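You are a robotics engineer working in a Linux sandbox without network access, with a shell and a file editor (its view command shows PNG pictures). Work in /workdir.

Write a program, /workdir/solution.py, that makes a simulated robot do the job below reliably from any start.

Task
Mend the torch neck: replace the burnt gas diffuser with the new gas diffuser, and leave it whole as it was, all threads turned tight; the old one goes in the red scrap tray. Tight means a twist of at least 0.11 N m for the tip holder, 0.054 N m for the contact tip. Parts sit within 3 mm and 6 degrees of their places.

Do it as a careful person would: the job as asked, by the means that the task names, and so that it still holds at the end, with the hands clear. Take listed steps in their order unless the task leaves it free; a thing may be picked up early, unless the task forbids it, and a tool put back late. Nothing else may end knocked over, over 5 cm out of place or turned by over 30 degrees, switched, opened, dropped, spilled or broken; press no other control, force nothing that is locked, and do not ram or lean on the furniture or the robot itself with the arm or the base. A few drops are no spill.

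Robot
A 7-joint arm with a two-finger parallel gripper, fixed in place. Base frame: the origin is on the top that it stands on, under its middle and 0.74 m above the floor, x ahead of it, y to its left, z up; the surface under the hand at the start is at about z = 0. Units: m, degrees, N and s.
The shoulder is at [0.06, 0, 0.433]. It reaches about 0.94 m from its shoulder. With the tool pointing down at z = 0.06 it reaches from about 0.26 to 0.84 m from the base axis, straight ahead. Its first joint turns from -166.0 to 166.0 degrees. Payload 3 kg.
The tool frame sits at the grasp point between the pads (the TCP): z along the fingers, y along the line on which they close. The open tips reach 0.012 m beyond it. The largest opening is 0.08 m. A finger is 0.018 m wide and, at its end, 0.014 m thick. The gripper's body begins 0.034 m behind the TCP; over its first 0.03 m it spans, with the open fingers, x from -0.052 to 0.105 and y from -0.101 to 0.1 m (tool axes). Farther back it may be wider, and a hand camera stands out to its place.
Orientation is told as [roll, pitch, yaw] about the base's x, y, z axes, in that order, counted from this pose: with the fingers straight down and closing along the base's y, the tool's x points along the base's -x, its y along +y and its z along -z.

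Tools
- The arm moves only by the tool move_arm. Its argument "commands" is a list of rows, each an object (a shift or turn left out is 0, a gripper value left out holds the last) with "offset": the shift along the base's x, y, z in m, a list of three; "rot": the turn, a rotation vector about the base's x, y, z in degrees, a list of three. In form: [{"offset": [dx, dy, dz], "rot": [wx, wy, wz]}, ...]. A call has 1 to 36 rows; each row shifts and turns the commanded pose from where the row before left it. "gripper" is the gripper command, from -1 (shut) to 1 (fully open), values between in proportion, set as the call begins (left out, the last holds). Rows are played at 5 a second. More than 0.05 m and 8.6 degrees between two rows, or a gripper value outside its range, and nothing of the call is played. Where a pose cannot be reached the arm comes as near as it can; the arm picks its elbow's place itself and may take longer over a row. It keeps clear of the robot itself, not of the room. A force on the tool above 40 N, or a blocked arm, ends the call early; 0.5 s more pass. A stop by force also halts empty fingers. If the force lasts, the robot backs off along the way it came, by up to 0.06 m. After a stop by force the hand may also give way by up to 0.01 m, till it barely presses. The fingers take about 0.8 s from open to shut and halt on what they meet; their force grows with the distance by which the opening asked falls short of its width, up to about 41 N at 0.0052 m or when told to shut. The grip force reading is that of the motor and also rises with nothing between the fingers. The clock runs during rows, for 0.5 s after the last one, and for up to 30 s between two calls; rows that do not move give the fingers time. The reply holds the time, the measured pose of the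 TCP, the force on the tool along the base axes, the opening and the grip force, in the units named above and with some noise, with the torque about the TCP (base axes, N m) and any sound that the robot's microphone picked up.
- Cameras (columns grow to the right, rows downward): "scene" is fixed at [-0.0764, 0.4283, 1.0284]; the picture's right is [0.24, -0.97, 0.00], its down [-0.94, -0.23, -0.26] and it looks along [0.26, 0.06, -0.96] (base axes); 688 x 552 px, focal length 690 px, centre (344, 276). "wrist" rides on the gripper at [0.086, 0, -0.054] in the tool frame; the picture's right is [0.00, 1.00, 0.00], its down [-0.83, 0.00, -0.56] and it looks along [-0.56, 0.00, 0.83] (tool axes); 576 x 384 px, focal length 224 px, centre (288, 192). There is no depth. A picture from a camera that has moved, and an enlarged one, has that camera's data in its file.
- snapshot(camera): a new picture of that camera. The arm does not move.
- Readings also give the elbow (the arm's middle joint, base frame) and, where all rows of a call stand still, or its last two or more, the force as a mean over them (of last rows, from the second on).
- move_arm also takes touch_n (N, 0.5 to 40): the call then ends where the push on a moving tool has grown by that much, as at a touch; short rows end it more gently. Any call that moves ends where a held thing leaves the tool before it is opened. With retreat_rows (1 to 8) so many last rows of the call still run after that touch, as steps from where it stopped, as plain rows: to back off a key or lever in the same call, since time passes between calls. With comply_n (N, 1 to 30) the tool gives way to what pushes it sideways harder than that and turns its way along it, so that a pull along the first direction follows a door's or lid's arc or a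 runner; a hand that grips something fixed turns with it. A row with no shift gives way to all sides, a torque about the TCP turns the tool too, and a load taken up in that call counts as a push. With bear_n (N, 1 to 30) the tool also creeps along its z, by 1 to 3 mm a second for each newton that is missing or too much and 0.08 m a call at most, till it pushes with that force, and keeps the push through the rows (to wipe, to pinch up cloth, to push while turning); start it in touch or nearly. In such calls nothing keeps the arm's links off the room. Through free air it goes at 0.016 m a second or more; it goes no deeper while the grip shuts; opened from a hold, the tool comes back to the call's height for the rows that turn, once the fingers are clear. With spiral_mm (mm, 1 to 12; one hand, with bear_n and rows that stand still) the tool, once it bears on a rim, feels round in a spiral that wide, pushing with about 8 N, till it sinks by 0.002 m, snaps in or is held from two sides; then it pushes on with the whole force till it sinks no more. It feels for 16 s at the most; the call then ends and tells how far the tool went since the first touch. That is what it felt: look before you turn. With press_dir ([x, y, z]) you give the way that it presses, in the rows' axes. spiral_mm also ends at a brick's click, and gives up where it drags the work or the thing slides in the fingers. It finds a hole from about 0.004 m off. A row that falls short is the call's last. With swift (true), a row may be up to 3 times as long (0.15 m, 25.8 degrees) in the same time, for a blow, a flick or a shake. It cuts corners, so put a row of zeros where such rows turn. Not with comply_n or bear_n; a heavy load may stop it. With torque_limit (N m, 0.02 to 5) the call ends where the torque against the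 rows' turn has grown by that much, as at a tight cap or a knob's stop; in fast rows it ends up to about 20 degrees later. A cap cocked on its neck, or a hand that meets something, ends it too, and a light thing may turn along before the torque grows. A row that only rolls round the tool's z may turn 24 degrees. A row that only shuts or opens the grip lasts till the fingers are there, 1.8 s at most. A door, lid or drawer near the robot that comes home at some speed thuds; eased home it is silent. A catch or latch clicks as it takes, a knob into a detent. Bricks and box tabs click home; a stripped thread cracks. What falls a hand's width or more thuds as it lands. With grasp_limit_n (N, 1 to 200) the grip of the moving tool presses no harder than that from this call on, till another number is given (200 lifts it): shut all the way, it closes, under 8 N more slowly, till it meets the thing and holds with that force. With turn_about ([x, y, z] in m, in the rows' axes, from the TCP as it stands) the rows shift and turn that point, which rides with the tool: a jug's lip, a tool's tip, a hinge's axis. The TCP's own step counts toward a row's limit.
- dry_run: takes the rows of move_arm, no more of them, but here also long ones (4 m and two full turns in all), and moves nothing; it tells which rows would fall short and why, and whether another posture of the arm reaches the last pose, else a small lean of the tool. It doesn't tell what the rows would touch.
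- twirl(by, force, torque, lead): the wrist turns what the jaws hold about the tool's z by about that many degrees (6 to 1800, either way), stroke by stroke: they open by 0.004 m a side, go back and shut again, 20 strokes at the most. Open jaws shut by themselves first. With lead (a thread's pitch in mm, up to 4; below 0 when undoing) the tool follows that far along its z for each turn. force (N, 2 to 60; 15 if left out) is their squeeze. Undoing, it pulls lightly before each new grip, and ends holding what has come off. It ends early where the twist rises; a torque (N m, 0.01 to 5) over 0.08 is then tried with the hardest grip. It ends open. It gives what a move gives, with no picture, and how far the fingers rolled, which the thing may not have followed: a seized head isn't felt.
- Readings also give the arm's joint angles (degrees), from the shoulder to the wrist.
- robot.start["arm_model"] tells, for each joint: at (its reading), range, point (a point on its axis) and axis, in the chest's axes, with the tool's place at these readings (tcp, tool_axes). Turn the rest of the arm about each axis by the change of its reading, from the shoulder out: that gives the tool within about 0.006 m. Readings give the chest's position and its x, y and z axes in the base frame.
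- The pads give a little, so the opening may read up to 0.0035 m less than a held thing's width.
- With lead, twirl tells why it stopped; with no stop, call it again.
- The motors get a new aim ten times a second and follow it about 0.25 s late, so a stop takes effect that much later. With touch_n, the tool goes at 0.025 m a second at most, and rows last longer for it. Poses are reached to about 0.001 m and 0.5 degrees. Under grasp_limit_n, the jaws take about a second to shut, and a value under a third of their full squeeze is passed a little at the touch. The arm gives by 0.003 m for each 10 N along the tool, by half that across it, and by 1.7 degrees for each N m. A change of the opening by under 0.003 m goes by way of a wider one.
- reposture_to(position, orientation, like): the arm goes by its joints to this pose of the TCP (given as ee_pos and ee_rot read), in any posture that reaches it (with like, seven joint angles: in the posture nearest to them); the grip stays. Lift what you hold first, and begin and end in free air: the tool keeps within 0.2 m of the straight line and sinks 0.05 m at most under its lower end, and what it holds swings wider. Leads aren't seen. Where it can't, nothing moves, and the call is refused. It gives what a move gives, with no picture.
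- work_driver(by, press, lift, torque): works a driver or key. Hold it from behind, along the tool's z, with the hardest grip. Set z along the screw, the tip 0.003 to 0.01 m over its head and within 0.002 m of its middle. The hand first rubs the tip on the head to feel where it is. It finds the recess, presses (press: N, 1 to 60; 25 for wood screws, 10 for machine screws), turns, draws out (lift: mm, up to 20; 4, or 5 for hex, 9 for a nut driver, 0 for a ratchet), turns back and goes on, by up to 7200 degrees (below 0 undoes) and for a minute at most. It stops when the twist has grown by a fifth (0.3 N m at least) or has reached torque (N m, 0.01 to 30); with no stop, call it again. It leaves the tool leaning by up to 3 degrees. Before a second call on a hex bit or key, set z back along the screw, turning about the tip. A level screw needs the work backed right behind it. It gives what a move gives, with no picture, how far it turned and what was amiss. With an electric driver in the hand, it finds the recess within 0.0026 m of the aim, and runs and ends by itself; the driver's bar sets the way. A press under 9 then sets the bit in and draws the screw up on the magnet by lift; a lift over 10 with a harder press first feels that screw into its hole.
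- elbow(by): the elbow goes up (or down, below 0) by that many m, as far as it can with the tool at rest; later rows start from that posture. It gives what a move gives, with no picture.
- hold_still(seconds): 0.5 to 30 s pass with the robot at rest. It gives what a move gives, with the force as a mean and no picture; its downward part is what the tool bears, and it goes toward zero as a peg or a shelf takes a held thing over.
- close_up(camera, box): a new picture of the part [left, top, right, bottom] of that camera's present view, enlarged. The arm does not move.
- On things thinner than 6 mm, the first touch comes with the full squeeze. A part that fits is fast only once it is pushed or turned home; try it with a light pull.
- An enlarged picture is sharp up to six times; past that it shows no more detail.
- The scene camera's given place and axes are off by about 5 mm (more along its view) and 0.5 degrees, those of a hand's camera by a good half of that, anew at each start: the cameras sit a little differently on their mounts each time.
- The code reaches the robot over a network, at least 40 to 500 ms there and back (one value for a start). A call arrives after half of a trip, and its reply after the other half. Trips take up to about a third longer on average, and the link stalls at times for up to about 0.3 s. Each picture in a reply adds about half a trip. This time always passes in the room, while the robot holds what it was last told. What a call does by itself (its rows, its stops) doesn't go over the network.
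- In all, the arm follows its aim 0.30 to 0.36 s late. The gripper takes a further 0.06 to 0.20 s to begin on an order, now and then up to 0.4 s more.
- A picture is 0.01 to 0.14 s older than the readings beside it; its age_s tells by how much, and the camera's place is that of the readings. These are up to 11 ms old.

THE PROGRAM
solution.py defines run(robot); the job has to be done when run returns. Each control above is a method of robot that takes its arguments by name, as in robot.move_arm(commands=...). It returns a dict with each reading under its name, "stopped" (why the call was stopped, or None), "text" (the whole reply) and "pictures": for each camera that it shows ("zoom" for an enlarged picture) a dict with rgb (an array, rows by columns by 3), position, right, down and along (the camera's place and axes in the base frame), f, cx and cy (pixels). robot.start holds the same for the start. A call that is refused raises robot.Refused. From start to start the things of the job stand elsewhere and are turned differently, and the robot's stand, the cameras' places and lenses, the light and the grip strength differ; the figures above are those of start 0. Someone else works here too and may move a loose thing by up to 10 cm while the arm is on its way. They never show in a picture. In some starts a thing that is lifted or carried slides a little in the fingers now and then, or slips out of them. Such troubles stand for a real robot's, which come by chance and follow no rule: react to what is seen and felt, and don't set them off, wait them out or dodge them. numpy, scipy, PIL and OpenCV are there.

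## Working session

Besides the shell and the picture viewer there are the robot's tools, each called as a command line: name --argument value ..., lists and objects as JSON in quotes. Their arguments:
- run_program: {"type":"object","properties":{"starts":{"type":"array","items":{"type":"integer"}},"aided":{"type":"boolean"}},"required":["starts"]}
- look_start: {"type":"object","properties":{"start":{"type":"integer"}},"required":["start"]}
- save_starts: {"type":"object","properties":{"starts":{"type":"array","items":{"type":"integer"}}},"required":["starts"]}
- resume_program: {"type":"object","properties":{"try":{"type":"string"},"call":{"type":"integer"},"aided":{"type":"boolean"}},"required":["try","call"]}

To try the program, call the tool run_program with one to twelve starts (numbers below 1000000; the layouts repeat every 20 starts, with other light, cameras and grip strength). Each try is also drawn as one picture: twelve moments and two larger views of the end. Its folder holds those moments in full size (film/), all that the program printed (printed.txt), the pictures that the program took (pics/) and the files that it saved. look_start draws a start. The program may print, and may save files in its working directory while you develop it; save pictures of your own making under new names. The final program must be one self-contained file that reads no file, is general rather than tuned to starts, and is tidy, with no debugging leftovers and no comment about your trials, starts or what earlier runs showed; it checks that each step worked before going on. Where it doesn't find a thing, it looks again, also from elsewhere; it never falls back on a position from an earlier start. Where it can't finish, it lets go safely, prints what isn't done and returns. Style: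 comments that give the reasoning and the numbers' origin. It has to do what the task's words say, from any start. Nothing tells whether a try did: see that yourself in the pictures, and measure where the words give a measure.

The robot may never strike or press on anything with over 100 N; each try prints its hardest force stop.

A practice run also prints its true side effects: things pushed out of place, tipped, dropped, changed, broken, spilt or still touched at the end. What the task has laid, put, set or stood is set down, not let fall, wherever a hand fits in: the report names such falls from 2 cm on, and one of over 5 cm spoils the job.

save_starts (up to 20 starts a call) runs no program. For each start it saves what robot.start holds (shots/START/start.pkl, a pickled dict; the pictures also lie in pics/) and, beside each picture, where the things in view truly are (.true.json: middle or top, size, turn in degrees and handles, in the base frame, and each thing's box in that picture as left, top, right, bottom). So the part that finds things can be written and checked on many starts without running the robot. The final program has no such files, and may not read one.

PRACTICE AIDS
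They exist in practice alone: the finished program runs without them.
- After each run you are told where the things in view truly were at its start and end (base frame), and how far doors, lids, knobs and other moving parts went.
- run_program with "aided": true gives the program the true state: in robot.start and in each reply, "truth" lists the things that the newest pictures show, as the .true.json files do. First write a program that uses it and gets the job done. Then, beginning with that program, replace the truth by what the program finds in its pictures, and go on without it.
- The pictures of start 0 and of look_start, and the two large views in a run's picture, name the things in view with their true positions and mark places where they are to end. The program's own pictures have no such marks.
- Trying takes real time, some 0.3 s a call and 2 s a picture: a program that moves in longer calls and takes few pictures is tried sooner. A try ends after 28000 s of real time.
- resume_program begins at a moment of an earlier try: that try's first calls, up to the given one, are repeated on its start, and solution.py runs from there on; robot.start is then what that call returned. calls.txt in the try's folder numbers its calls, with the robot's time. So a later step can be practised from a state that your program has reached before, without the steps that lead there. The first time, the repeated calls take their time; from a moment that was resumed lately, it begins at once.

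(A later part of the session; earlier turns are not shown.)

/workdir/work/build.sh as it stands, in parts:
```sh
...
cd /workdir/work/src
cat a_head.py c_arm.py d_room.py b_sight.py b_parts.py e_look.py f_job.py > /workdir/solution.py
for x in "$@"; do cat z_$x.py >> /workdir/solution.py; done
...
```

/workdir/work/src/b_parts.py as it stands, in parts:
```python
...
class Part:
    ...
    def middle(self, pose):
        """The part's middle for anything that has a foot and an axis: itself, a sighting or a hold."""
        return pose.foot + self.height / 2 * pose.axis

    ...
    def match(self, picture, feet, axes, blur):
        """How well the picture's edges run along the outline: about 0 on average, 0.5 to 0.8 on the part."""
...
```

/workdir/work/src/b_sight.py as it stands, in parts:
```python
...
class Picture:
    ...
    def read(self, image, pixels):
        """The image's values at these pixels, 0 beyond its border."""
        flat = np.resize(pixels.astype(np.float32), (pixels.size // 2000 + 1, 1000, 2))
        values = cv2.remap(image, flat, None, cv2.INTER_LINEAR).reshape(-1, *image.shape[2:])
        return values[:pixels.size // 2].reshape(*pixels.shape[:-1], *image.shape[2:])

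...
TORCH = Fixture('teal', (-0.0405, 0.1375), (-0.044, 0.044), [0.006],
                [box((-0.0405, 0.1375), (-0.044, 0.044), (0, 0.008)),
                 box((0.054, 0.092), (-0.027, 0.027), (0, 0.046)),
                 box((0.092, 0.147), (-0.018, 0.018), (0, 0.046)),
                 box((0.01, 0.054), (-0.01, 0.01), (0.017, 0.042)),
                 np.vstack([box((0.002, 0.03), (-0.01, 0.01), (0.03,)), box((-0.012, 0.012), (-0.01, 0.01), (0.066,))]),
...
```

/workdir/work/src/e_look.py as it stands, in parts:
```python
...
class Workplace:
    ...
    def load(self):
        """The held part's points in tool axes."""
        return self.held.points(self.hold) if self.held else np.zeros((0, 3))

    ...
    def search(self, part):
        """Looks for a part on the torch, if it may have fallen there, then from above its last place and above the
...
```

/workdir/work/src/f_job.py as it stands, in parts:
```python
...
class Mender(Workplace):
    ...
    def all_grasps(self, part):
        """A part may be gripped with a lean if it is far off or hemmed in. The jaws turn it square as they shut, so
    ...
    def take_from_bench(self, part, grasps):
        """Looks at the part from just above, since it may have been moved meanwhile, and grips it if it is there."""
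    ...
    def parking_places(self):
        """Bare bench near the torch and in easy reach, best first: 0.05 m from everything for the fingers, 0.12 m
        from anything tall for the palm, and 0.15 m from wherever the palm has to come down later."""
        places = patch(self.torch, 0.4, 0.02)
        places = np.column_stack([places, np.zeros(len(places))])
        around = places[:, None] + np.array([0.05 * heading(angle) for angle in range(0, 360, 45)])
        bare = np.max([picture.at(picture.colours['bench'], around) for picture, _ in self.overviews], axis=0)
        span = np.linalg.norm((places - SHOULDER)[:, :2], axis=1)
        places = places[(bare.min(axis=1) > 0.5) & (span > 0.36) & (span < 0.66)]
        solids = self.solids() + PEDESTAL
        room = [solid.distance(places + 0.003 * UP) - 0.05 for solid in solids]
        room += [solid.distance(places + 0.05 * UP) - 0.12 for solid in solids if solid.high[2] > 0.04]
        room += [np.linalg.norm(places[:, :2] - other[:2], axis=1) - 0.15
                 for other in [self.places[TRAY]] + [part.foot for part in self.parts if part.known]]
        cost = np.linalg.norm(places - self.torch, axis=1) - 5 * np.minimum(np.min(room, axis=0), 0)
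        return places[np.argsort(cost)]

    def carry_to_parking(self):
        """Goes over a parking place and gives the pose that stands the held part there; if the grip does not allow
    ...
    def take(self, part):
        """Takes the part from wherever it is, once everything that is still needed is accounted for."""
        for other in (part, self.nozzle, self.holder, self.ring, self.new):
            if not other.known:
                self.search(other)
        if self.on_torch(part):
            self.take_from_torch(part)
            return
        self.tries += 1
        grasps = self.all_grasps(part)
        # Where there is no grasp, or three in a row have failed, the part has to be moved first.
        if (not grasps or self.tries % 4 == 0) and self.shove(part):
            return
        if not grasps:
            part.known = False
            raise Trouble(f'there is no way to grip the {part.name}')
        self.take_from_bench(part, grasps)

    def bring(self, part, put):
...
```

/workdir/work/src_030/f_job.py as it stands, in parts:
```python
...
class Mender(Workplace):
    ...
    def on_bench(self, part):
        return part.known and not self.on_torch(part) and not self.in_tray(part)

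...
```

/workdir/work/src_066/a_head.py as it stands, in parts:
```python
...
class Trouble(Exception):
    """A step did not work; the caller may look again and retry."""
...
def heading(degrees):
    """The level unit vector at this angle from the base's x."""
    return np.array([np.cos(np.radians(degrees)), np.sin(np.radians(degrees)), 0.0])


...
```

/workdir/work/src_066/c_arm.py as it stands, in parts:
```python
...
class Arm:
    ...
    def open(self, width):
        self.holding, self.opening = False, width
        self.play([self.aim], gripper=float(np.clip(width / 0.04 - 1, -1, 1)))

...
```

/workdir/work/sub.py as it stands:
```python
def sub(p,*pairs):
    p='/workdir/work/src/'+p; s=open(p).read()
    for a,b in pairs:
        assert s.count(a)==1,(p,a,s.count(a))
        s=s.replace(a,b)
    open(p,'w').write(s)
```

run_program --starts '[0,1,2,3,4,5,6,7,8,9,10,11]' --aided true

```text
start 0: the program ran to its end; ended at 1226 s after 988 calls; force stops 0; side effects: none; picture: runs/070_start0/film.png
truly, at the start (base frame, m): new gas diffuser middle [0.211, 0.432, 0.022], turned -36.0 degrees; contact tip middle [0.19, 0.55, 0.161], turned -90.0 degrees; gas nozzle middle [0.19, 0.55, 0.133], turned -90.0 degrees; red scrap tray top [0.075, 0.715, 0.004], turned -106.0 degrees
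truly, at the end (base frame, m): new gas diffuser middle [0.293, 0.356, 0.008], turned 156.0 degrees; spatter ring middle [0.33, 0.51, 0.005], turned 14.0 degrees; tip holder middle [0.013, 0.396, 0.013], turned 121.0 degrees; contact tip middle [0.013, 0.396, 0.036], turned 121.0 degrees; gas nozzle middle [0.03, 0.55, 0.049], turned -90.0 degrees; burnt gas diffuser middle [0.086, 0.716, 0.014], turned 20.0 degrees; red scrap tray top [0.074, 0.716, 0.004], turned -106.0 degrees; leaflet middle [0.498, 0.609, 0.133], turned -70.0 degrees; scrap tray middle [0.074, 0.716, 0.015], turned -106.0 degrees
tip [-67, -30, 9]/95; tip [18, -107, 9]/95; tip [48, -91, 9]/95; spa [-68, -236, 10]/90; spa [-16, -68, 5]/180; bur [-28, -56, 9]/90; new [-164, 162, 10]/90; new [-165, 99, 10]/90 all recovered {'the tip holder is not where it was.': 3, 'the tip holder has slid in the fingers.': 2}

start 1: the program ran to its end; ended at 1039 s after 777 calls; force stops 1, the hardest at 40 N; side effects: none; picture: runs/070_start1/film.png
truly, at the start (base frame, m): new gas diffuser middle [0.34, 0.217, 0.008], turned -54.0 degrees; contact tip middle [0.24, 0.5, 0.161], turned -90.0 degrees; gas nozzle middle [0.24, 0.5, 0.133], turned -90.0 degrees; red scrap tray top [0.162, 0.722, 0.004], turned -75.0 degrees
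truly, at the end (base frame, m): new gas diffuser middle [0.341, 0.359, 0.008], turned -33.0 degrees; spatter ring middle [0.378, 0.541, 0.005], turned -9.0 degrees; tip holder middle [0.135, 0.359, 0.013], turned 105.0 degrees; contact tip middle [0.135, 0.359, 0.036], turned 105.0 degrees; gas nozzle middle [0.081, 0.5, 0.049], turned -90.0 degrees; burnt gas diffuser middle [0.161, 0.723, 0.012], turned -133.0 degrees; red scrap tray top [0.162, 0.722, 0.004], turned -75.0 degrees; leaflet middle [0.601, 0.631, 0.133], turned -97.0 degrees; scrap tray middle [0.162, 0.722, 0.015], turned -75.0 degrees
tip [16, -182, 9]/95; tip [90, 118, 9]/95; tip [9, 29, 19]/103; spa [1, -1, 121]/0; spa [0, -240, 5]/0; bur [-64, 37, 8]/0; new [-87, 243, 10]/90; new [47, 166, 8]/0 all recovered {'it slipped out of the fingers.': 2, 'the tip holder has slid in the fingers.': 1, 'the new diffuser is not where it was.': 1}

start 2: the program ran to its end; ended at 782 s after 552 calls; force stops 0; side effects: none; picture: runs/070_start2/film.png
truly, at the start (base frame, m): new gas diffuser middle [0.817, 0.187, 0.022], turned -7.0 degrees; gas nozzle middle [0.55, 0.19, 0.133], turned 0.0 degrees; red scrap tray top [0.38, 0.278, 0.004], turned 39.0 degrees
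truly, at the end (base frame, m): new gas diffuser middle [0.817, 0.187, 0.022], turned -7.0 degrees; spatter ring middle [0.546, 0.051, 0.005], turned 57.0 degrees; tip holder middle [0.43, -0.092, 0.013], turned -80.0 degrees; contact tip middle [0.43, -0.092, 0.036], turned -80.0 degrees; gas nozzle middle [0.55, 0.029, 0.049], turned -3.0 degrees; burnt gas diffuser middle [0.55, 0.19, 0.108], turned 0.0 degrees; red scrap tray top [0.38, 0.278, 0.004], turned 39.0 degrees; scrap tray middle [0.38, 0.278, 0.015], turned 39.0 degrees
tip [-37, 137, 9]/95; tip [17, -44, 17]/110; tip [-25, -46, 17]/110; spa [2, 138, 5]/0 LOST there is no way to grip the spatter ring [0.546, 0.051, 0.005] {'the tip holder has slid in the fingers.': 2, 'there is no way to grip the spatter ring.': 4}

start 3: the program ran to its end; ended at 845 s after 752 calls; force stops 0; side effects: none; picture: runs/070_start3/film.png
truly, at the start (base frame, m): new gas diffuser middle [0.26, 0.357, 0.008], turned -111.0 degrees; contact tip middle [0.19, 0.45, 0.161], turned -90.0 degrees; gas nozzle middle [0.19, 0.45, 0.133], turned -90.0 degrees; red scrap tray top [0.249, 0.681, 0.004], turned -55.0 degrees
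truly, at the end (base frame, m): new gas diffuser middle [0.26, 0.357, 0.008], turned -111.0 degrees; tip holder middle [0.365, 0.456, 0.013], turned -65.0 degrees; contact tip middle [0.365, 0.456, 0.036], turned -65.0 degrees; gas nozzle middle [0.029, 0.449, 0.049], turned -90.0 degrees; burnt gas diffuser middle [0.19, 0.45, 0.108], turned -90.0 degrees; red scrap tray top [0.249, 0.681, 0.004], turned -55.0 degrees
tip [1, -64, 9]/95; tip [-93, 52, 9]/90; tip [-41, -115, 9]/95; spa [0, 0, 121]/0 LOST the spatter ring is not to be got back [0.189, 0.45, 0.121] {'the tip holder has slid in the fingers.': 1, 'the jaws did not get the spatter ring.': 1}

start 4: the program ran to its end; ended at 1496 s after 1098 calls; force stops 0; side effects: none; picture: runs/070_start4/film.png
truly, at the start (base frame, m): new gas diffuser middle [0.184, 0.366, 0.008], turned -53.0 degrees; contact tip middle [0.24, 0.5, 0.161], turned -90.0 degrees; gas nozzle middle [0.24, 0.5, 0.133], turned -90.0 degrees; red scrap tray top [0.138, 0.629, 0.004], turned -97.0 degrees
truly, at the end (base frame, m): new gas diffuser middle [-0.02, 0.58, 0.008], turned 15.0 degrees; gas nozzle middle [0.081, 0.479, 0.049], turned -90.0 degrees; scrap tray middle [0.138, 0.629, 0.015], turned -97.0 degrees
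tip [35, -52, 16]/90; tip [-39, -13, 17]/110; tip [30, -35, 17]/95; spa [-56, 16, 5]/180; spa [-204, 60, 5]/0; bur [-73, 240, 10]/90; new [-119, 112, 8]/0; new [0, -230, 10]/90 all recovered {'the tip holder has slid in the fingers.': 4, 'it slipped out of the fingers.': 3, 'the tip holder is not where it was.': 1, 'the new diffuser is not where it was.': 1}

start 5: the program ran to its end; ended at 1197 s after 932 calls; force stops 2, the hardest at 40 N; side effects: none; picture: runs/070_start5/film.png
truly, at the start (base frame, m): new gas diffuser middle [0.347, 0.147, 0.008], turned -20.0 degrees; contact tip middle [0.24, 0.4, 0.161], turned -90.0 degrees; gas nozzle middle [0.24, 0.4, 0.133], turned -90.0 degrees; red scrap tray top [0.15, 0.565, 0.004], turned -119.0 degrees; scrap tray middle [0.15, 0.565, 0.015], turned -119.0 degrees
truly, at the end (base frame, m): 
tip [-5, 35, 21]/115; tip [-9, 25, 18]/101; tip [-17, 134, 9]/95; spa [283, -40, 10]/90; spa [15, 29, 13]/0; bur [0, -1, 108]/0; new [-81, 41, 9]/90; new [-174, 75, 8]/180 all recovered {'the jaws did not get the tip holder.': 1, 'the tip holder is not where it was.': 1, 'the tip holder has slid in the fingers.': 1, 'the new diffuser needs another grip.': 1}

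start 6: the program ran to its end; ended at 1316 s after 960 calls; force stops 0; side effects: none; picture: runs/070_start6/film.png
truly, at the start (base frame, m): new gas diffuser middle [0.098, 0.32, 0.008], turned 176.0 degrees; gas nozzle middle [0.19, 0.4, 0.133], turned -90.0 degrees; red scrap tray top [0.226, 0.663, 0.004], turned -91.0 degrees; scrap tray middle [0.226, 0.663, 0.015], turned -91.0 degrees
truly, at the end (base frame, m): new gas diffuser middle [0.098, 0.32, 0.008], turned 176.0 degrees; tip holder middle [0.392, 0.161, 0.013], turned 68.0 degrees; contact tip middle [0.392, 0.161, 0.036], turned 68.0 degrees; gas nozzle middle [0.03, 0.461, 0.049], turned -90.0 degrees; burnt gas diffuser middle [0.19, 0.4, 0.108], turned -90.0 degrees; red scrap tray top [0.226, 0.663, 0.004], turned -91.0 degrees
tip [6, 23, 18]/99; tip [12, 128, 9]/95; tip [37, -52, 14]/105; spa [-3, -83, 10]/90; spa [-319, 218, 5]/0 LOST the spatter ring is not to be got back [-0.024, 0.079, 0.005] {'the tip holder has slid in the fingers.': 3, 'the tip holder is not where it was.': 2, 'the jaws did not get the spatter ring.': 1, 'the spatter ring is not where it was.': 3}

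start 7: the program ran to its end; ended at 1481 s after 1009 calls; force stops 0; side effects: torch diffuser on the floor; picture: runs/070_start7/film.png
truly, at the start (base frame, m): new gas diffuser middle [0.311, 0.308, 0.008], turned -133.0 degrees; contact tip middle [0.24, 0.5, 0.161], turned -90.0 degrees; gas nozzle middle [0.24, 0.5, 0.133], turned -90.0 degrees; red scrap tray top [0.198, 0.765, 0.004], turned -73.0 degrees; leaflet middle [0.459, 0.561, 0.133], turned -96.0 degrees
truly, at the end (base frame, m): spatter ring middle [0.14, 0.361, 0.005], turned 36.0 degrees; tip holder middle [-0.041, 0.386, 0.013], turned -11.0 degrees; contact tip middle [-0.041, 0.386, 0.036], turned -11.0 degrees; gas nozzle middle [0.081, 0.5, 0.049], turned -90.0 degrees; burnt gas diffuser middle [0.197, 0.763, 0.012], turned -166.0 degrees; red scrap tray top [0.198, 0.765, 0.004], turned -73.0 degrees
tip [10, -64, 9]/95; tip [54, 76, 9]/82; tip [9, 29, 19]/107; spa [-50, -6, 10]/90; spa [-138, 27, 19]/0; bur [-78, -4, 8]/180; new [-509, 1140, -730]/90 LOST the new diffuser is not to be got back [-0.899, -0.009, -0.73] {'the tip holder is not where it was.': 2, 'the jaws did not get the tip holder.': 1, 'the new diffuser is not where it was.': 3}

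start 8: the program ran to its end; ended at 1177 s after 962 calls; force stops 1, the hardest at 40 N; side effects: none; picture: runs/070_start8/film.png
truly, at the start (base frame, m): new gas diffuser middle [0.0, 0.455, 0.008], turned 132.0 degrees; contact tip middle [0.09, 0.55, 0.161], turned -90.0 degrees; gas nozzle middle [0.09, 0.55, 0.133], turned -90.0 degrees; red scrap tray top [-0.007, 0.809, 0.004], turned -73.0 degrees
truly, at the end (base frame, m): new gas diffuser middle [0.0, 0.455, 0.008], turned 132.0 degrees; spatter ring middle [0.578, 0.853, 0.009], turned 23.0 degrees; tip holder middle [-0.151, 0.457, 0.013], turned 41.0 degrees; contact tip middle [-0.151, 0.457, 0.036], turned 41.0 degrees; gas nozzle middle [-0.07, 0.588, 0.049], turned -91.0 degrees; burnt gas diffuser middle [0.09, 0.55, 0.108], turned -91.0 degrees; red scrap tray top [-0.007, 0.809, 0.004], turned -73.0 degrees; leaflet middle [0.371, 0.494, 0.133], turned -109.0 degrees
tip [23, -179, 9]/95; tip [6, -138, 9]/95; tip [18, 35, 20]/113; spa [0, 1, 121]/0; spa [300, -489, 9]/90 LOST the spatter ring is not to be got back [0.578, 0.853, 0.009] {'the nozzle has slid in the fingers.': 1, 'the tip holder needs another grip.': 1, 'the tip holder is not where it was.': 1, 'the spatter ring needs another grip.': 1, 'the force on the hand was too high.': 1, 'the spatter ring is not where it was.': 3}

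start 9: the program ran to its end; ended at 1066 s after 833 calls; force stops 0; side effects: torch ring on the floor; picture: runs/070_start9/film.png
truly, at the start (base frame, m): new gas diffuser middle [0.103, -0.236, 0.008], turned -95.0 degrees; contact tip middle [0.5, -0.24, 0.161], turned 180.0 degrees; gas nozzle middle [0.5, -0.24, 0.133], turned 180.0 degrees; red scrap tray top [0.755, -0.219, 0.004], turned -170.0 degrees
truly, at the end (base frame, m): new gas diffuser middle [0.103, -0.236, 0.008], turned -95.0 degrees; tip holder middle [0.317, -0.343, 0.013], turned -23.0 degrees; contact tip middle [0.317, -0.343, 0.036], turned -23.0 degrees; gas nozzle middle [0.501, -0.082, 0.049], turned 180.0 degrees; burnt gas diffuser middle [0.5, -0.24, 0.108], turned -180.0 degrees; red scrap tray top [0.755, -0.219, 0.004], turned -170.0 degrees
tip [5, -59, 9]/95; tip [28, 100, 9]/95; tip [14, 45, 17]/110; spa [-463, 4107, -730]/90 LOST the spatter ring is not to be got back [0.093, 3.873, -0.73] {'the tip holder has slid in the fingers.': 5, 'the spatter ring is not where it was.': 3}

start 10: the program ran to its end; ended at 1102 s after 1012 calls; force stops 0; side effects: none; picture: runs/070_start10/film.png
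truly, at the start (base frame, m): new gas diffuser middle [0.804, 0.232, 0.022], turned -51.0 degrees; gas nozzle middle [0.5, 0.24, 0.133], turned 0.0 degrees; red scrap tray top [0.24, 0.282, 0.004], turned -13.0 degrees
truly, at the end (base frame, m): new gas diffuser middle [0.804, 0.232, 0.022], turned -51.0 degrees; spatter ring middle [0.487, 0.244, 0.018], turned -104.0 degrees; tip holder middle [0.663, 0.057, 0.013], turned 111.0 degrees; contact tip middle [0.663, 0.057, 0.036], turned 111.0 degrees; gas nozzle middle [0.501, 0.08, 0.049], turned 0.0 degrees; burnt gas diffuser middle [0.5, 0.24, 0.108], turned 1.0 degrees; red scrap tray top [0.24, 0.282, 0.004], turned -13.0 degrees; leaflet middle [0.567, 0.482, 0.133], turned -7.0 degrees
tip [-67, 16, 9]/95; tip [49, -101, 9]/95; tip [6, -21, 17]/95; spa [-24, -55, 9]/90; spa [13, -3, 18]/90 LOST the spatter ring is not to be got back [0.487, 0.244, 0.018] {'the tip holder has slid in the fingers.': 1, 'it slipped out of the fingers.': 1, 'the spatter ring is not where it was.': 2, 'there is no way to grip the spatter ring.': 1}

start 11: the program ran to its end; ended at 1098 s after 877 calls; force stops 0; side effects: none; picture: runs/070_start11/film.png
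truly, at the start (base frame, m): new gas diffuser middle [0.204, 0.309, 0.022], turned 162.0 degrees; contact tip middle [0.19, 0.45, 0.161], turned -90.0 degrees; gas nozzle middle [0.19, 0.45, 0.133], turned -90.0 degrees; red scrap tray top [0.17, 0.692, 0.004], turned -81.0 degrees
truly, at the end (base frame, m): new gas diffuser middle [0.204, 0.309, 0.022], turned 162.0 degrees; spatter ring middle [0.355, 0.502, 0.01], turned -96.0 degrees; tip holder middle [0.027, 0.609, 0.013], turned -26.0 degrees; contact tip middle [0.027, 0.609, 0.036], turned -26.0 degrees; gas nozzle middle [0.031, 0.45, 0.049], turned -90.0 degrees; burnt gas diffuser middle [0.19, 0.45, 0.108], turned -98.0 degrees; red scrap tray top [0.17, 0.692, 0.004], turned -81.0 degrees
tip [12, -26, 18]/102; tip [-96, 166, 9]/95; tip [16, 92, 9]/95; spa [-48, -67, 5]/0; spa [51, -166, 10]/120 LOST the spatter ring is not to be got back [0.355, 0.502, 0.01] {'the tip holder has slid in the fingers.': 3, 'it slipped out of the fingers.': 1, 'the jaws did not get the spatter ring.': 1, 'the spatter ring is not where it was.': 2}
```

```bash
cd /workdir/work && cat > t_nat.py <<'E'
import re,glob,numpy as np
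num=r'(-?[\d.]+(?:e-?\d+)?)'
R=[]
for f in sorted(glob.glob('/workdir/runs/*/trace.txt')):
    L=open(f).read().split('\n'); T=None; step=''
    for i,l in enumerate(L):
        m=re.match(r'\s+camera \[.*?\] \[\s*'+num+r'\s+'+num+r'\s+'+num,l)
        if m: T=np.array(m.groups(),float)
        m=re.match(r'\[\d+ t=.*?\] (\S+:.*)',l)
        if m: step=m.group(1)
        if l.startswith('    !') and 'left the tool' in l and 'FORCED' not in L[i-1] and 'FORCED' not in L[i-2] and T is not None:
            m=re.search(r'\} '+num+r' \['+num+', '+num+', '+num,l)
            v=np.array(m.groups(),float)
            R.append((step,round(np.linalg.norm(v[1:3]-T[:2]),3),v[3],f.split('/')[-2]))
from collections import defaultdict
D=defaultdict(list)
for r in R: D[r[0]].append(f'{r[1]*100:.0f}@{r[2]*100:.0f}')
for k in sorted(D): print(k,len(D[k]),' '.join(sorted(D[k],key=lambda s:float(s.split("@")[0]))))
E
python t_nat.py; cd /workdir; for s in 3 10 11; do echo == $s; tac runs/070_start$s/trace.txt | awk '{print} /PUT/{exit}' | tac | grep -v "elbow" | sed -E 's/([SL][0-3]?[0-9] )+//g' | cut -c1-260 | head -16; done
```

```text
park:nozzle 28 7@25 12@23 13@42 16@30 16@22 16@23 16@13 16@11 16@11 16@16 16@23 16@11 16@12 16@23 16@11 16@12 16@11 16@12 16@19 16@13 17@29 17@14 17@11 18@13 19@13 25@12 26@13 36@13
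park:spatter ring 9 17@3 22@9 26@20 27@9 28@20 28@6 29@18 33@24 33@26
park:tip holder 9 8@16 10@17 10@9 11@21 12@13 16@18 16@10 18@20 26@20
take_from_bench:nozzle 17 7@11 7@4 13@4 15@6 16@11 16@11 16@12 16@11 16@6 16@12 17@13 21@5 22@5 24@5 25@5 29@5 29@6
take_from_bench:spatter ring 1 14@6
take_from_bench:tip holder 13 8@7 10@7 10@10 11@4 12@4 12@6 12@3 12@6 16@3 16@7 17@7 18@7 28@7
take_from_torch:nozzle 2 0@25 0@24
thread_on:nozzle 21 0@30 0@29 0@29 1@30 2@29 5@29 7@29 8@30 10@29 12@29 13@26 13@30 16@30 16@11 16@29 16@26 16@30 16@22 16@21 16@28 17@12
thread_on:spatter ring 4 9@20 12@26 13@20 33@16
thread_on:tip holder 2 17@21 20@7
unscrew:tip holder 4 0@21 0@15 0@21 0@15
== 3
   PUT [0.189, 0.45, 0.121] 0 [0.0002 0.0003 0.121 ]
[348 t=537.5 pic105] search:spatter ring
     seen spatter ring False [0.1862 0.4509 0.184 ]  err None 0.43 0.40 ([0.189, 0.45, 0.121], 0)
     seen spatter ring True [0.169  0.2083 0.0235] [-1.     -0.0047  0.    ] err [ -24.5 -241.7  -97.5] L40 L43 L50 tw57 b261?? L69 tw60 b260? L68 tw53 b228? L45 tw44 b202? L48 tw46 b249? S49 L65 tw61 b226? L68 tw55 b254? L63 tw65 b163? L54 L45 tw47 b213? L48 
[452 t=590.7 pic196] shove:spatter ring
[459 t=619.9 pic196] search:spatter ring
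     seen spatter ring True [0.2169 0.503  0.0175] [-1.      0.0032  0.    ] err [  23.4   53.  -103.5] L47 tw59 b261?? L52 tw58 b250?? L59 tw65 b192?? L54 tw37 b60 L40 L40 L57 tw65 b151?? L66 tw63 b162? L68 tw57 b246? L41 L62 L53 tw34 b63 L47 tw61 b253?? L54 
[525 t=651.8 pic256] shove:spatter ring
[533 t=681.2 pic256] search:spatter ring
     seen spatter ring True [0.158  0.327  0.0235] [ 1. -0.  0.] err [ -26.5 -123.   -97.5] L40 L55 tw56 b253? L57 tw63 b261?? L64 tw54 b260? L41 L50 tw47 b247? L40 L60 tw53 b245? L56 tw57 b162? L46 tw57 b165?? L41 L47 tw48 b227? L49 tw47 b234? L42 L41 L58 L56
[599 t=712.4 pic316] take_from_bench:spatter ring
     seen spatter ring True [0.1715 0.3262 0.0235] [-1.  0.  0.] err [ -22.  -123.8  -97.5] L65 tw40 b225? 
     grip [0.1668, 0.3244, 0.0318] [-0.6, 45.0, -0.4]
     width 0.0002
   TROUBLE in take_from_bench the jaws did not get the spatter ring []
[612 t=741.1 pic318] search:spatter ring
== 10
   PUT [0.487, 0.244, 0.018] 90 [ 0.0128 -0.0034  0.018 ]
[595 t=819.9 pic243] search:spatter ring
     seen spatter ring False [0.509  0.2374 0.1977]  err None 0.39 0.49 ([0.487, 0.244, 0.018], 90)
     seen spatter ring True [0.7278 0.2218 0.0235] [ 0.0192 -0.9998  0.    ] err [240.9 -26.7   5.5] L52 L50 tw57 b247?? L67 tw55 b242? L55 tw60 b218?? L41 L47 L46 tw40 b93 L45 L45 tw49 b176?? L41 L41 L57 tw59 b255? L59 tw63 b252?? L67 tw56 b236? L43 L40 L47 t
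[701 t=873.2 pic337] take_from_bench:spatter ring
     seen spatter ring False [0.7278 0.2218 0.0235] [ 0.0192 -0.9998  0.    ] err None L50 tw46 b214? ([0.487, 0.244, 0.018], 90)
   TROUBLE in take_from_bench the spatter ring is not where it was []
[709 t=894.0 pic339] search:spatter ring
     seen spatter ring True [0.6276 0.2205 0.0235] [ 0.0102 -0.9999  0.    ] err [140.6 -28.    5.5] L48 tw59 b224?? L48 tw62 b240?? L73 tw56 b240? L46 tw43 b165? L40 S59 L40 L65 tw63 b252? L56 tw62 b245?? L43 L43 L48 tw35 b54 L41 L49 tw62 b240?? L48 tw57 b251
[775 t=924.5 pic399] take_from_bench:spatter ring
     seen spatter ring False [0.6276 0.2205 0.0235] [ 0.0102 -0.9999  0.    ] err None ([0.487, 0.244, 0.018], 90)
   TROUBLE in take_from_bench the spatter ring is not where it was []
[784 t=946.0 pic401] search:spatter ring
     seen spatter ring True [0.4864 0.2441 0.0175] [ 0.9744 -0.225  -0.    ] err [ 3.8 -0.9 -0.5] L46 L40 L49 tw63 b242?? L68 tw56 b234? L70 tw52 b249? L47 tw38 b95 L44 L48 tw50 b178? L65 tw61 b260? L57 tw63 b243?? L48 tw61 b241?? L42 L42 L44 L46 tw49 b175? L4
[880 t=994.8 pic488] shove:spatter ring
[881 t=1008.8 pic488] search:spatter ring
== 11
   PUT [0.355, 0.502, 0.01] 120 [ 0.0506 -0.1658  0.01  ]
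[449 t=725.6 pic146] search:spatter ring
     seen spatter ring False [0.194  0.4511 0.181 ]  err None 0.46 0.43 ([0.355, 0.502, 0.01], 120)
     seen spatter ring True [0.1608 0.3251 0.0235] [1. 0. 0.] err [-189.7 -176.9   13.5] S45 L43 L57 L50 tw55 b258?? L53 tw67 b153?? L69 tw61 b261? L47 tw46 b193? L46 tw49 b226? L41 S43 L42 L57 tw57 b149? L68 tw56 b213? L59 tw65 b151?? L41 L41 L46 tw46 b220? L
[527 t=772.1 pic214] take_from_bench:spatter ring
     seen spatter ring True [0.1698 0.3263 0.0235] [-1.    -0.006  0.   ] err [-189.7 -175.8   13.5] L67 tw37 b237? ([0.355, 0.502, 0.01], 120)
     grip [0.1666, 0.3266, 0.0316] [0.1, 44.8, 0.4]
     width 0.0001
   TROUBLE in take_from_bench the jaws did not get the spatter ring []
[540 t=807.0 pic216] search:spatter ring
     seen spatter ring True [0.1712 0.2119 0.0235] [-0.9999  0.0111  0.    ] err [-188.3 -290.1   13.5] L47 L59 L52 tw66 b246?? L57 tw75 b161?? L66 tw57 b236? L53 L44 L47 tw49 b200? L69 tw63 b155? L64 tw63 b139? L53 tw66 b246?? L40 L43 L47 tw49 b215? L43 L50 L
[612 t=846.8 pic282] take_from_bench:spatter ring
     seen spatter ring False [0.1712 0.2119 0.0235] [-0.9999  0.0111  0.    ] err None L57 ([0.355, 0.502, 0.01], 120)
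   TROUBLE in take_from_bench the spatter ring is not where it was []
[620 t=871.1 pic284] search:spatter ring
     seen spatter ring True [0.1723 0.3239 0.0235] [-0.9999  0.0111  0.    ] err [-187.2 -178.    13.5] L49 tw66 b232?? L51 tw60 b261?? L74 tw56 b260? L51 L45 L46 tw51 b112?? L41 L40 L69 tw56 b261? L60 tw65 b141?? L70 tw55 b238? S59 L46 tw37 b115? L43 L44 L43 
```

```bash
cd /workdir/work && cat > t_torchlook.py <<'E'
import re,glob,sys
from collections import defaultdict
D=defaultdict(list)
for f in sorted(glob.glob('/workdir/runs/*/trace.txt')):
    if int(f.split('/')[-2][:3])<int(sys.argv[1]): continue
    for l in open(f):
        m=re.match(r'\s+seen (.*?) (True|False) \[.*?\]\s+err (None|\[.*?\]) (0\.\d\d(?: 0\.\d\d)?)(.*)',l)
        if m: D[m.group(1),m.group(2)].append(m.group(4).replace('0.','').replace(' ','/')+('' if m.group(2)=='True' else '@'+m.group(5).split(',')[2].strip(' ]') if m.group(5).count(',')>2 else ''))
for k in sorted(D): v=sorted(D[k]); print(k,len(v),' '.join(v[:25] if k[1]=='True' else v[-30:]), '| median',v[len(v)//2])
E
python t_torchlook.py 30; cd /workdir/runs/070_start3; python - <<'E'
import json,glob,cv2,numpy as np
L=json.load(open('log.json')); fs=sorted(glob.glob('pics/*.png'),key=lambda f:(int(f.split('/')[1].split('_')[0]),f))[2:]
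print(len(L),len(fs))
ims=[cv2.resize(cv2.imread(fs[i]),(500,500)) for i in range(len(L)) if L[i]['tag'].startswith('look_at_torch:spatter') and L[i]['kind']=='close_up']
cv2.imwrite('/workdir/work/ring_t.png',np.hstack(ims[:3]))
E
```

```text
('burnt diffuser', 'False') 9 17/05 36/45@0.009 38/42@0.008 38/42@0.108 39/45@0.01 39/47@0.01 40/38@0.108 43/47@0.008 44/37@0.008 | median 39/45@0.01
('burnt diffuser', 'True') 2 54 60 | median 60
('new diffuser', 'False') 26 38/40@0.01 38/45@0.016 39/39@0.008 39/41@0.01 39/43@0.009 39/47@0.01 39/48@0.01 40/38@0.01 40/40@0.01 40/40@0.016 40/42@0.016 40/50@0.008 41/40@0.008 41/43@0.01 42/39@0.008 42/42@0.009 43/41@0.008 44/38@0.008 44/40@0.008 44/44@0.01 44/48@-0.73 46/48@0.008 46/48@0.01 47/44@0.01 49/43@0.008 52/44@0.008 | median 41/43@0.01
('new diffuser', 'True') 139 52 53 53 54 54 54 54 54 54 55 55 55 56 56 56 56 56 56 56 57 57 57 57 57 57 | median 61
('nozzle', 'False') 98 16/14@0.049 16/14@0.049 16/18@0.013 16/21@0.014 16/27@0.014 17/09@0.049 17/12@0.014 17/12@0.049 17/13@0.014 17/14@-0.726 17/15@0.049 17/16@0.049 17/17@0.049 17/17@0.057 18/13@0.014 18/15@-0.726 18/23@0.049 19/13@0.013 19/13@0.049 20/09@0.049 20/20@0.014 21/10@0.014 22/10@0.049 22/12@0.049 22/13@0.049 22/18@0.049 24/09@0.014 24/15@0.016 25/10@0.057 29/10@0.014 | median 15/09@0.049
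('nozzle', 'True') 216 48 49 56 59 59 60 60 61 62 63 63 63 63 63 63 64 64 64 64 65 65 65 65 65 65 | median 78
('spatter ring', 'False') 38 39/49@0.018 40/38@0.005 40/45@0.005 40/46@0.005 40/47@-0.73 41/41@0.013 41/42@0.013 42/39@0.005 42/40@0.005 42/40@0.01 42/43@0.005 42/50@0.005 43/40@0.121 43/43@0.013 43/45@0.005 43/46@0.01 43/47@0.005 44/41@0.005 44/42@0.009 44/43@0.01 45/42@0.01 45/48@0.005 46/37@0.005 46/40@0.005 46/43@0.01 46/45@0.005 47/42@0.005 50/40@0.005 50/46@0.005 51/40@0.005 | median 42/50@0.005
('spatter ring', 'True') 138 49 49 50 50 50 50 51 51 52 52 52 53 53 53 53 53 53 53 54 54 54 54 54 54 54 | median 58
('tip holder', 'False') 55 26/22@0.009 26/22@0.017 26/23@0.009 26/24@0.009 26/24@0.009 26/24@0.009 26/24@0.021 26/25@0.009 26/26@0.017 26/28@0.016 27/21@0.017 27/23@0.009 27/23@0.023 27/24@0.018 27/26@0.018 28/24@0.009 28/26@0.013 28/27@0.018 28/27@0.021 28/29@0.013 28/31@0.019 29/26@0.009 29/28@0.013 30/24@0.009 30/29@0.013 32/24@0.009 33/24@0.012 35/24@0.009 37/23@0.013 37/27@0.009 | median 26/23@0.009
('tip holder', 'True') 138 60 63 65 65 66 66 66 66 66 66 67 67 67 67 68 68 68 68 69 69 69 69 69 69 69 | median 75
437 437
```

View /workdir/work/ring_t.png

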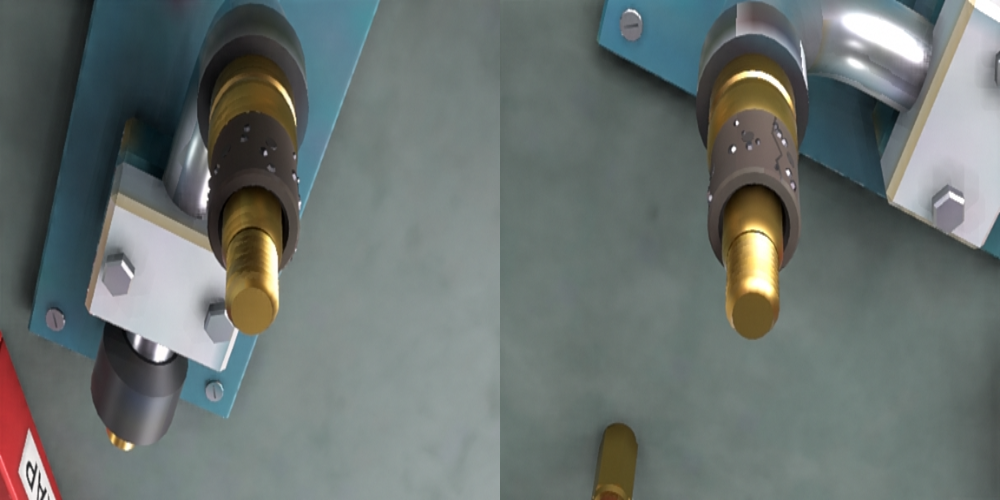

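```bash
cd /workdir/work && cat > e9.py <<'E'
from sub import sub
sub('f_job.py',
('''        if not grasps:
            part.known = False
            raise Trouble(f'there is no way to grip the {part.name}')
        self.take_from_bench(part, grasps)
''','''        # Or a tall part stands in the palm's way: that one is taken instead, to be parked elsewhere.
        in_the_way = [other for other in (self.nozzle, self.holder) if other is not part and self.on_bench(other)
                      and np.linalg.norm(other.middle(other) - part.foot) < 0.1]
        if grasps:
            self.take_from_bench(part, grasps)
        elif in_the_way:
            self.take_from_bench(in_the_way[0], self.all_grasps(in_the_way[0]))
        else:
            part.known = False
            raise Trouble(f'there is no way to grip the {part.name}')
'''),
('''        cost = np.linalg.norm(places - self.torch, axis=1) - 5 * np.minimum(np.min(room, axis=0), 0)
        return places[np.argsort(cost)]
''','''        cost = np.linalg.norm(places - self.torch, axis=1) - 5 * np.minimum(np.min(room, axis=0), 0)
        # What falls on the torch's front side may roll off the bench: on the wall's side, twice as far is as good.
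        return places[np.argsort(cost + (places - self.torch) @ heading(self.places[TORCH][2] + 90) / 3)]
'''))
E
python e9.py; ./build.sh dev nozzle; grep -h "^drops" /workdir/runs/065_*/printed.txt /workdir/runs/058_*/printed.txt | cut -c1-130
```

```text
1922 /workdir/solution.py
drops 10 all recovered {'the nozzle has slid in the fingers.': 2, 'the nozzle is not where it was.': 2, 'the nozzle needs another 
drops 10 all recovered {}
drops 2 LOST the nozzle is not to be got back [0.769, 0.469, -0.726] {'the nozzle is not where it was.': 1}
drops 10 all recovered {'the arm fell short.': 1}
drops 2 LOST the nozzle did not touch down where it should [0.386, 0.282, 0.07] {'the nozzle has slid in the fingers.': 2, 'the no
drops 8 LOST the nozzle is not to be got back [-0.197, 0.403, -0.726] {'the arm fell short.': 1, 'the nozzle has slid in the finge
drops 5 LOST the nozzle is not to be got back [0.581, 0.659, -0.726] {'the nozzle has slid in the fingers.': 1, 'there is no way t
drops 10 all recovered {'the nozzle is not where it was.': 1, 'the nozzle has slid in the fingers.': 1, 'the arm fell short.': 1}
drops 9 LOST the nozzle is not to be got back [0.073, 0.198, 0.014] {'the fingers met something beside the': 1, 'the nozzle is not
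drops 10 all recovered {}
drops 10 all recovered {'the nozzle is not where it was.': 2}
drops 10 all recovered {}
drops 2 LOST the nozzle is not to be got back [-0.328, 0.621, -0.726] {}
drops 8 LOST the nozzle is not to be got back [-0.454, 0.76, -0.726] {'the nozzle has slid in the fingers.': 1}
drops 1 LOST the nozzle is not to be got back [0.525, -0.394, -0.726] {}
drops 4 LOST the hand cannot get up [0.045, 0.42, 0.115] {'the arm fell short.': 1, 'the hand cannot get up.': 4}
drops 7 LOST the hand cannot get up [0.548, 0.028, 0.049] {'the arm fell short.': 2, 'the hand cannot get up.': 4}
drops 8 LOST it slipped out of the fingers [-0.03, 0.415, 0.014] {'the arm fell short.': 1, 'the nozzle is not where it was.': 1}
drops 6 LOST the hand cannot get up [0.069, 0.455, 0.097] {'the nozzle is not where it was.': 2, 'the arm fell short.': 1, 'the ha
drops 9 LOST the hand cannot get up [0.081, 0.422, 0.102] {'the arm fell short.': 2, 'the hand cannot get up.': 4}
drops 5 LOST the hand cannot get up [0.027, 0.448, 0.115] {'the nozzle is not where it was.': 3, 'the arm fell short.': 1, 'the ha
drops 10 all recovered {}
drops 10 all recovered {'the arm fell short.': 3}
drops 2 LOST the hand cannot get up [0.467, -0.065, 0.113] {'the arm fell short.': 1, 'the hand cannot get up.': 4}
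```

run_program --starts '[0,1,2,4,5,6,9,11,12,13,15,16]' --aided true

```text
start 0: the program ran to its end; ended at 1021 s after 609 calls; force stops 0; side effects: torch nozzle was dropped, not set down; picture: runs/071_start0/film.png
truly, at the start (base frame, m): new gas diffuser middle [0.211, 0.432, 0.022], turned -36.0 degrees; contact tip middle [0.19, 0.55, 0.161], turned -90.0 degrees; gas nozzle middle [0.19, 0.55, 0.133], turned -90.0 degrees; red scrap tray top [0.075, 0.715, 0.004], turned -106.0 degrees
truly, at the end (base frame, m): new gas diffuser middle [0.211, 0.432, 0.022], turned -36.0 degrees; contact tip middle [0.19, 0.55, 0.161], turned -90.0 degrees; gas nozzle middle [0.191, 0.551, 0.133], turned -157.0 degrees; red scrap tray top [0.075, 0.715, 0.004], turned -106.0 degrees; scrap tray middle [0.075, 0.715, 0.015], turned -106.0 degrees; leaflet middle [0.521, 0.619, 0.133], turned -68.0 degrees
drops 10 all recovered {'the nozzle has slid in the fingers.': 1}

start 1: the program ran to its end; ended at 993 s after 613 calls; force stops 0; side effects: torch nozzle was dropped, not set down; picture: runs/071_start1/film.png
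truly, at the start (base frame, m): new gas diffuser middle [0.34, 0.217, 0.008], turned -54.0 degrees; contact tip middle [0.24, 0.5, 0.161], turned -90.0 degrees; gas nozzle middle [0.24, 0.5, 0.133], turned -90.0 degrees; red scrap tray top [0.162, 0.722, 0.004], turned -75.0 degrees
truly, at the end (base frame, m): contact tip middle [0.24, 0.5, 0.161], turned -90.0 degrees; gas nozzle middle [0.24, 0.5, 0.133], turned -105.0 degrees; red scrap tray top [0.162, 0.722, 0.004], turned -75.0 degrees; scrap tray middle [0.162, 0.722, 0.015], turned -75.0 degrees; leaflet middle [0.612, 0.632, 0.133], turned -96.0 degrees
drops 10 all recovered {'the fingers met something beside the': 1}

start 2: the program ran to its end; ended at 1307 s after 750 calls; force stops 0; side effects: torch nozzle was dropped, not set down; picture: runs/071_start2/film.png
truly, at the start (base frame, m): new gas diffuser middle [0.817, 0.187, 0.022], turned -7.0 degrees; gas nozzle middle [0.55, 0.19, 0.133], turned 0.0 degrees; red scrap tray top [0.38, 0.278, 0.004], turned 39.0 degrees
truly, at the end (base frame, m): new gas diffuser middle [0.817, 0.187, 0.022], turned -7.0 degrees; contact tip middle [0.55, 0.19, 0.161], turned -1.0 degrees; gas nozzle middle [0.55, 0.19, 0.133], turned 27.0 degrees; red scrap tray top [0.38, 0.278, 0.004], turned 39.0 degrees; scrap tray middle [0.38, 0.278, 0.015], turned 39.0 degrees; leaflet middle [0.558, 0.486, 0.133], turned 1.0 degrees
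drops 10 all recovered {'the fingers met something beside the': 3, 'the nozzle is not where it was.': 1}

start 4: the program ran to its end; ended at 1587 s after 886 calls; force stops 0; side effects: torch nozzle was dropped, not set down; picture: runs/071_start4/film.png
truly, at the start (base frame, m): new gas diffuser middle [0.184, 0.366, 0.008], turned -53.0 degrees; contact tip middle [0.24, 0.5, 0.161], turned -90.0 degrees; gas nozzle middle [0.24, 0.5, 0.133], turned -90.0 degrees; red scrap tray top [0.138, 0.629, 0.004], turned -97.0 degrees
truly, at the end (base frame, m): new gas diffuser middle [0.184, 0.366, 0.008], turned -53.0 degrees; contact tip middle [0.24, 0.5, 0.161], turned -90.0 degrees; gas nozzle middle [0.24, 0.501, 0.133], turned 173.0 degrees; red scrap tray top [0.138, 0.629, 0.004], turned -97.0 degrees; scrap tray middle [0.138, 0.629, 0.015], turned -97.0 degrees; leaflet middle [0.567, 0.554, 0.133], turned -72.0 degrees
drops 10 all recovered {'the nozzle has slid in the fingers.': 2, 'the nozzle did not touch down where ': 1}

start 5: the program ran to its end; ended at 1069 s after 637 calls; force stops 0; side effects: torch nozzle was dropped, not set down; picture: runs/071_start5/film.png
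truly, at the start (base frame, m): new gas diffuser middle [0.347, 0.147, 0.008], turned -20.0 degrees; contact tip middle [0.24, 0.4, 0.161], turned -90.0 degrees; gas nozzle middle [0.24, 0.4, 0.133], turned -90.0 degrees; red scrap tray top [0.15, 0.565, 0.004], turned -119.0 degrees; scrap tray middle [0.15, 0.565, 0.015], turned -119.0 degrees
truly, at the end (base frame, m): new gas diffuser middle [0.347, 0.147, 0.008], turned -20.0 degrees; contact tip middle [0.24, 0.4, 0.161], turned -90.0 degrees; gas nozzle middle [0.24, 0.4, 0.133], turned -84.0 degrees; red scrap tray top [0.144, 0.579, 0.004], turned -123.0 degrees; leaflet middle [0.448, 0.533, 0.133], turned -94.0 degrees; scrap tray middle [0.144, 0.579, 0.015], turned -123.0 degrees
drops 10 all recovered {}

start 6: the program ran to its end; ended at 1450 s after 771 calls; force stops 0; side effects: torch nozzle on the floor; torch nozzle was dropped, not set down; picture: runs/071_start6/film.png
truly, at the start (base frame, m): new gas diffuser middle [0.098, 0.32, 0.008], turned 176.0 degrees; gas nozzle middle [0.19, 0.4, 0.133], turned -90.0 degrees; red scrap tray top [0.226, 0.663, 0.004], turned -91.0 degrees; scrap tray middle [0.226, 0.663, 0.015], turned -91.0 degrees
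truly, at the end (base frame, m): new gas diffuser middle [0.098, 0.32, 0.008], turned 176.0 degrees; spatter ring middle [0.19, 0.4, 0.121], turned -90.0 degrees; tip holder middle [0.19, 0.4, 0.138], turned -90.0 degrees; contact tip middle [0.19, 0.4, 0.161], turned -90.0 degrees; burnt gas diffuser middle [0.19, 0.4, 0.108], turned -90.0 degrees; red scrap tray top [0.226, 0.663, 0.004], turned -91.0 degrees; leaflet middle [0.409, 0.531, 0.133], turned -96.0 degrees; scrap tray middle [0.226, 0.663, 0.015], turned -91.0 degrees
drops 9 LOST the nozzle is not to be got back [0.465, -0.444, -0.726] {}

start 9: the program ran to its end; ended at 1165 s after 700 calls; force stops 0; side effects: torch nozzle on the floor; torch nozzle was dropped, not set down; picture: runs/071_start9/film.png
truly, at the start (base frame, m): new gas diffuser middle [0.103, -0.236, 0.008], turned -95.0 degrees; contact tip middle [0.5, -0.24, 0.161], turned 180.0 degrees; gas nozzle middle [0.5, -0.24, 0.133], turned 180.0 degrees; red scrap tray top [0.755, -0.219, 0.004], turned -170.0 degrees
truly, at the end (base frame, m): new gas diffuser middle [0.103, -0.236, 0.008], turned -95.0 degrees; spatter ring middle [0.5, -0.24, 0.121], turned 180.0 degrees; tip holder middle [0.5, -0.24, 0.138], turned 180.0 degrees; contact tip middle [0.5, -0.24, 0.161], turned 180.0 degrees; burnt gas diffuser middle [0.5, -0.24, 0.108], turned 180.0 degrees; red scrap tray top [0.755, -0.219, 0.004], turned -170.0 degrees; leaflet middle [0.614, -0.531, 0.133], turned 162.0 degrees; scrap tray middle [0.755, -0.219, 0.015], turned -170.0 degrees
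drops 6 LOST the nozzle is not to be got back [-0.355, -0.49, -0.726] {'the nozzle has slid in the fingers.': 1}

start 11: the program ran to its end; ended at 997 s after 638 calls; force stops 0; side effects: torch nozzle on the floor; torch nozzle was dropped, not set down; picture: runs/071_start11/film.png
truly, at the start (base frame, m): new gas diffuser middle [0.204, 0.309, 0.022], turned 162.0 degrees; contact tip middle [0.19, 0.45, 0.161], turned -90.0 degrees; gas nozzle middle [0.19, 0.45, 0.133], turned -90.0 degrees; red scrap tray top [0.17, 0.692, 0.004], turned -81.0 degrees
truly, at the end (base frame, m): new gas diffuser middle [0.204, 0.309, 0.022], turned 162.0 degrees; spatter ring middle [0.19, 0.45, 0.121], turned -90.0 degrees; tip holder middle [0.19, 0.45, 0.138], turned -90.0 degrees; contact tip middle [0.19, 0.45, 0.161], turned -90.0 degrees; burnt gas diffuser middle [0.19, 0.45, 0.108], turned -90.0 degrees; red scrap tray top [0.17, 0.692, 0.004], turned -81.0 degrees; scrap tray middle [0.17, 0.692, 0.015], turned -81.0 degrees
drops 5 LOST the nozzle is not to be got back [0.048, -0.045, -0.726] {}

start 12: the program ran to its end; ended at 848 s after 455 calls; force stops 0; side effects: torch nozzle is still touched; torch nozzle was dropped, not set down; picture: runs/071_start12/film.png
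truly, at the start (base frame, m): new gas diffuser middle [0.316, 0.31, 0.008], turned 99.0 degrees; contact tip middle [0.24, 0.45, 0.161], turned -90.0 degrees; gas nozzle middle [0.24, 0.45, 0.133], turned -90.0 degrees; red scrap tray top [0.174, 0.666, 0.004], turned -96.0 degrees; leaflet middle [0.508, 0.494, 0.133], turned -110.0 degrees
truly, at the end (base frame, m): spatter ring middle [0.24, 0.45, 0.121], turned -90.0 degrees; tip holder middle [0.24, 0.45, 0.138], turned -90.0 degrees; contact tip middle [0.24, 0.45, 0.161], turned -90.0 degrees; burnt gas diffuser middle [0.24, 0.45, 0.108], turned -90.0 degrees; red scrap tray top [0.171, 0.665, 0.004], turned -95.0 degrees; scrap tray middle [0.171, 0.665, 0.015], turned -95.0 degrees; leaflet middle [0.508, 0.494, 0.133], turned -110.0 degrees
drops 3 LOST the nozzle is not to be got back [-0.109, 0.073, 0.011] {'the nozzle is not where it was.': 1}

start 13: the program ran to its end; ended at 1352 s after 840 calls; force stops 0; side effects: torch nozzle was dropped, not set down; picture: runs/071_start13/film.png
truly, at the start (base frame, m): new gas diffuser middle [0.321, 0.309, 0.008], turned 162.0 degrees; contact tip middle [0.55, 0.21, 0.161], turned 180.0 degrees; gas nozzle middle [0.55, 0.21, 0.133], turned 180.0 degrees; red scrap tray top [0.809, 0.308, 0.004], turned -159.0 degrees
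truly, at the end (base frame, m): new gas diffuser middle [0.321, 0.309, 0.008], turned 162.0 degrees; contact tip middle [0.55, 0.21, 0.161], turned 180.0 degrees; gas nozzle middle [0.551, 0.21, 0.133], turned 155.0 degrees; red scrap tray top [0.809, 0.308, 0.004], turned -159.0 degrees; scrap tray middle [0.809, 0.308, 0.015], turned -159.0 degrees; leaflet middle [0.672, -0.123, 0.133], turned -166.0 degrees
drops 10 all recovered {'stopped in row 8: the arm was blocke': 1, 'stopped in row 14: the arm was block': 1, 'the nozzle has slid in the fingers.': 4, 'the nozzle needs another grip.': 1, 'the jaws did not get the nozzle.': 1, 'the nozzle is not where it was.': 2, 'stopped in row 28: the arm was block': 1, 'stopped in row 5: the arm was blocke': 1, 'stopped in row 21: the arm was block': 1}

start 15: the program ran to its end; ended at 993 s after 615 calls; force stops 0; side effects: torch nozzle was dropped, not set down; picture: runs/071_start15/film.png
truly, at the start (base frame, m): new gas diffuser middle [0.27, 0.17, 0.008], turned -29.0 degrees; contact tip middle [0.19, 0.55, 0.161], turned -90.0 degrees; gas nozzle middle [0.19, 0.55, 0.133], turned -90.0 degrees; red scrap tray top [0.152, 0.786, 0.004], turned -113.0 degrees
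truly, at the end (base frame, m): new gas diffuser middle [0.27, 0.17, 0.008], turned -29.0 degrees; contact tip middle [0.19, 0.55, 0.161], turned -90.0 degrees; gas nozzle middle [0.19, 0.55, 0.133], turned -85.0 degrees; red scrap tray top [0.152, 0.786, 0.004], turned -113.0 degrees; scrap tray middle [0.152, 0.786, 0.015], turned -113.0 degrees; leaflet middle [0.561, 0.689, 0.133], turned -91.0 degrees
drops 10 all recovered {'the fingers met something beside the': 1}

start 16: the program ran to its end; ended at 972 s after 599 calls; force stops 0; side effects: torch nozzle was dropped, not set down; picture: runs/071_start16/film.png
truly, at the start (base frame, m): new gas diffuser middle [0.397, 0.058, 0.008], turned 103.0 degrees; contact tip middle [0.523, 0.255, 0.161], turned -135.0 degrees; gas nozzle middle [0.523, 0.255, 0.133], turned -135.0 degrees; red scrap tray top [0.663, 0.466, 0.004], turned -158.0 degrees
truly, at the end (base frame, m): new gas diffuser middle [0.397, 0.058, 0.008], turned 103.0 degrees; contact tip middle [0.523, 0.255, 0.161], turned -135.0 degrees; gas nozzle middle [0.524, 0.254, 0.133], turned 112.0 degrees; red scrap tray top [0.663, 0.466, 0.004], turned -158.0 degrees; leaflet middle [0.816, 0.152, 0.133], turned -133.0 degrees; scrap tray middle [0.663, 0.466, 0.015], turned -158.0 degrees
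drops 10 all recovered {}
```

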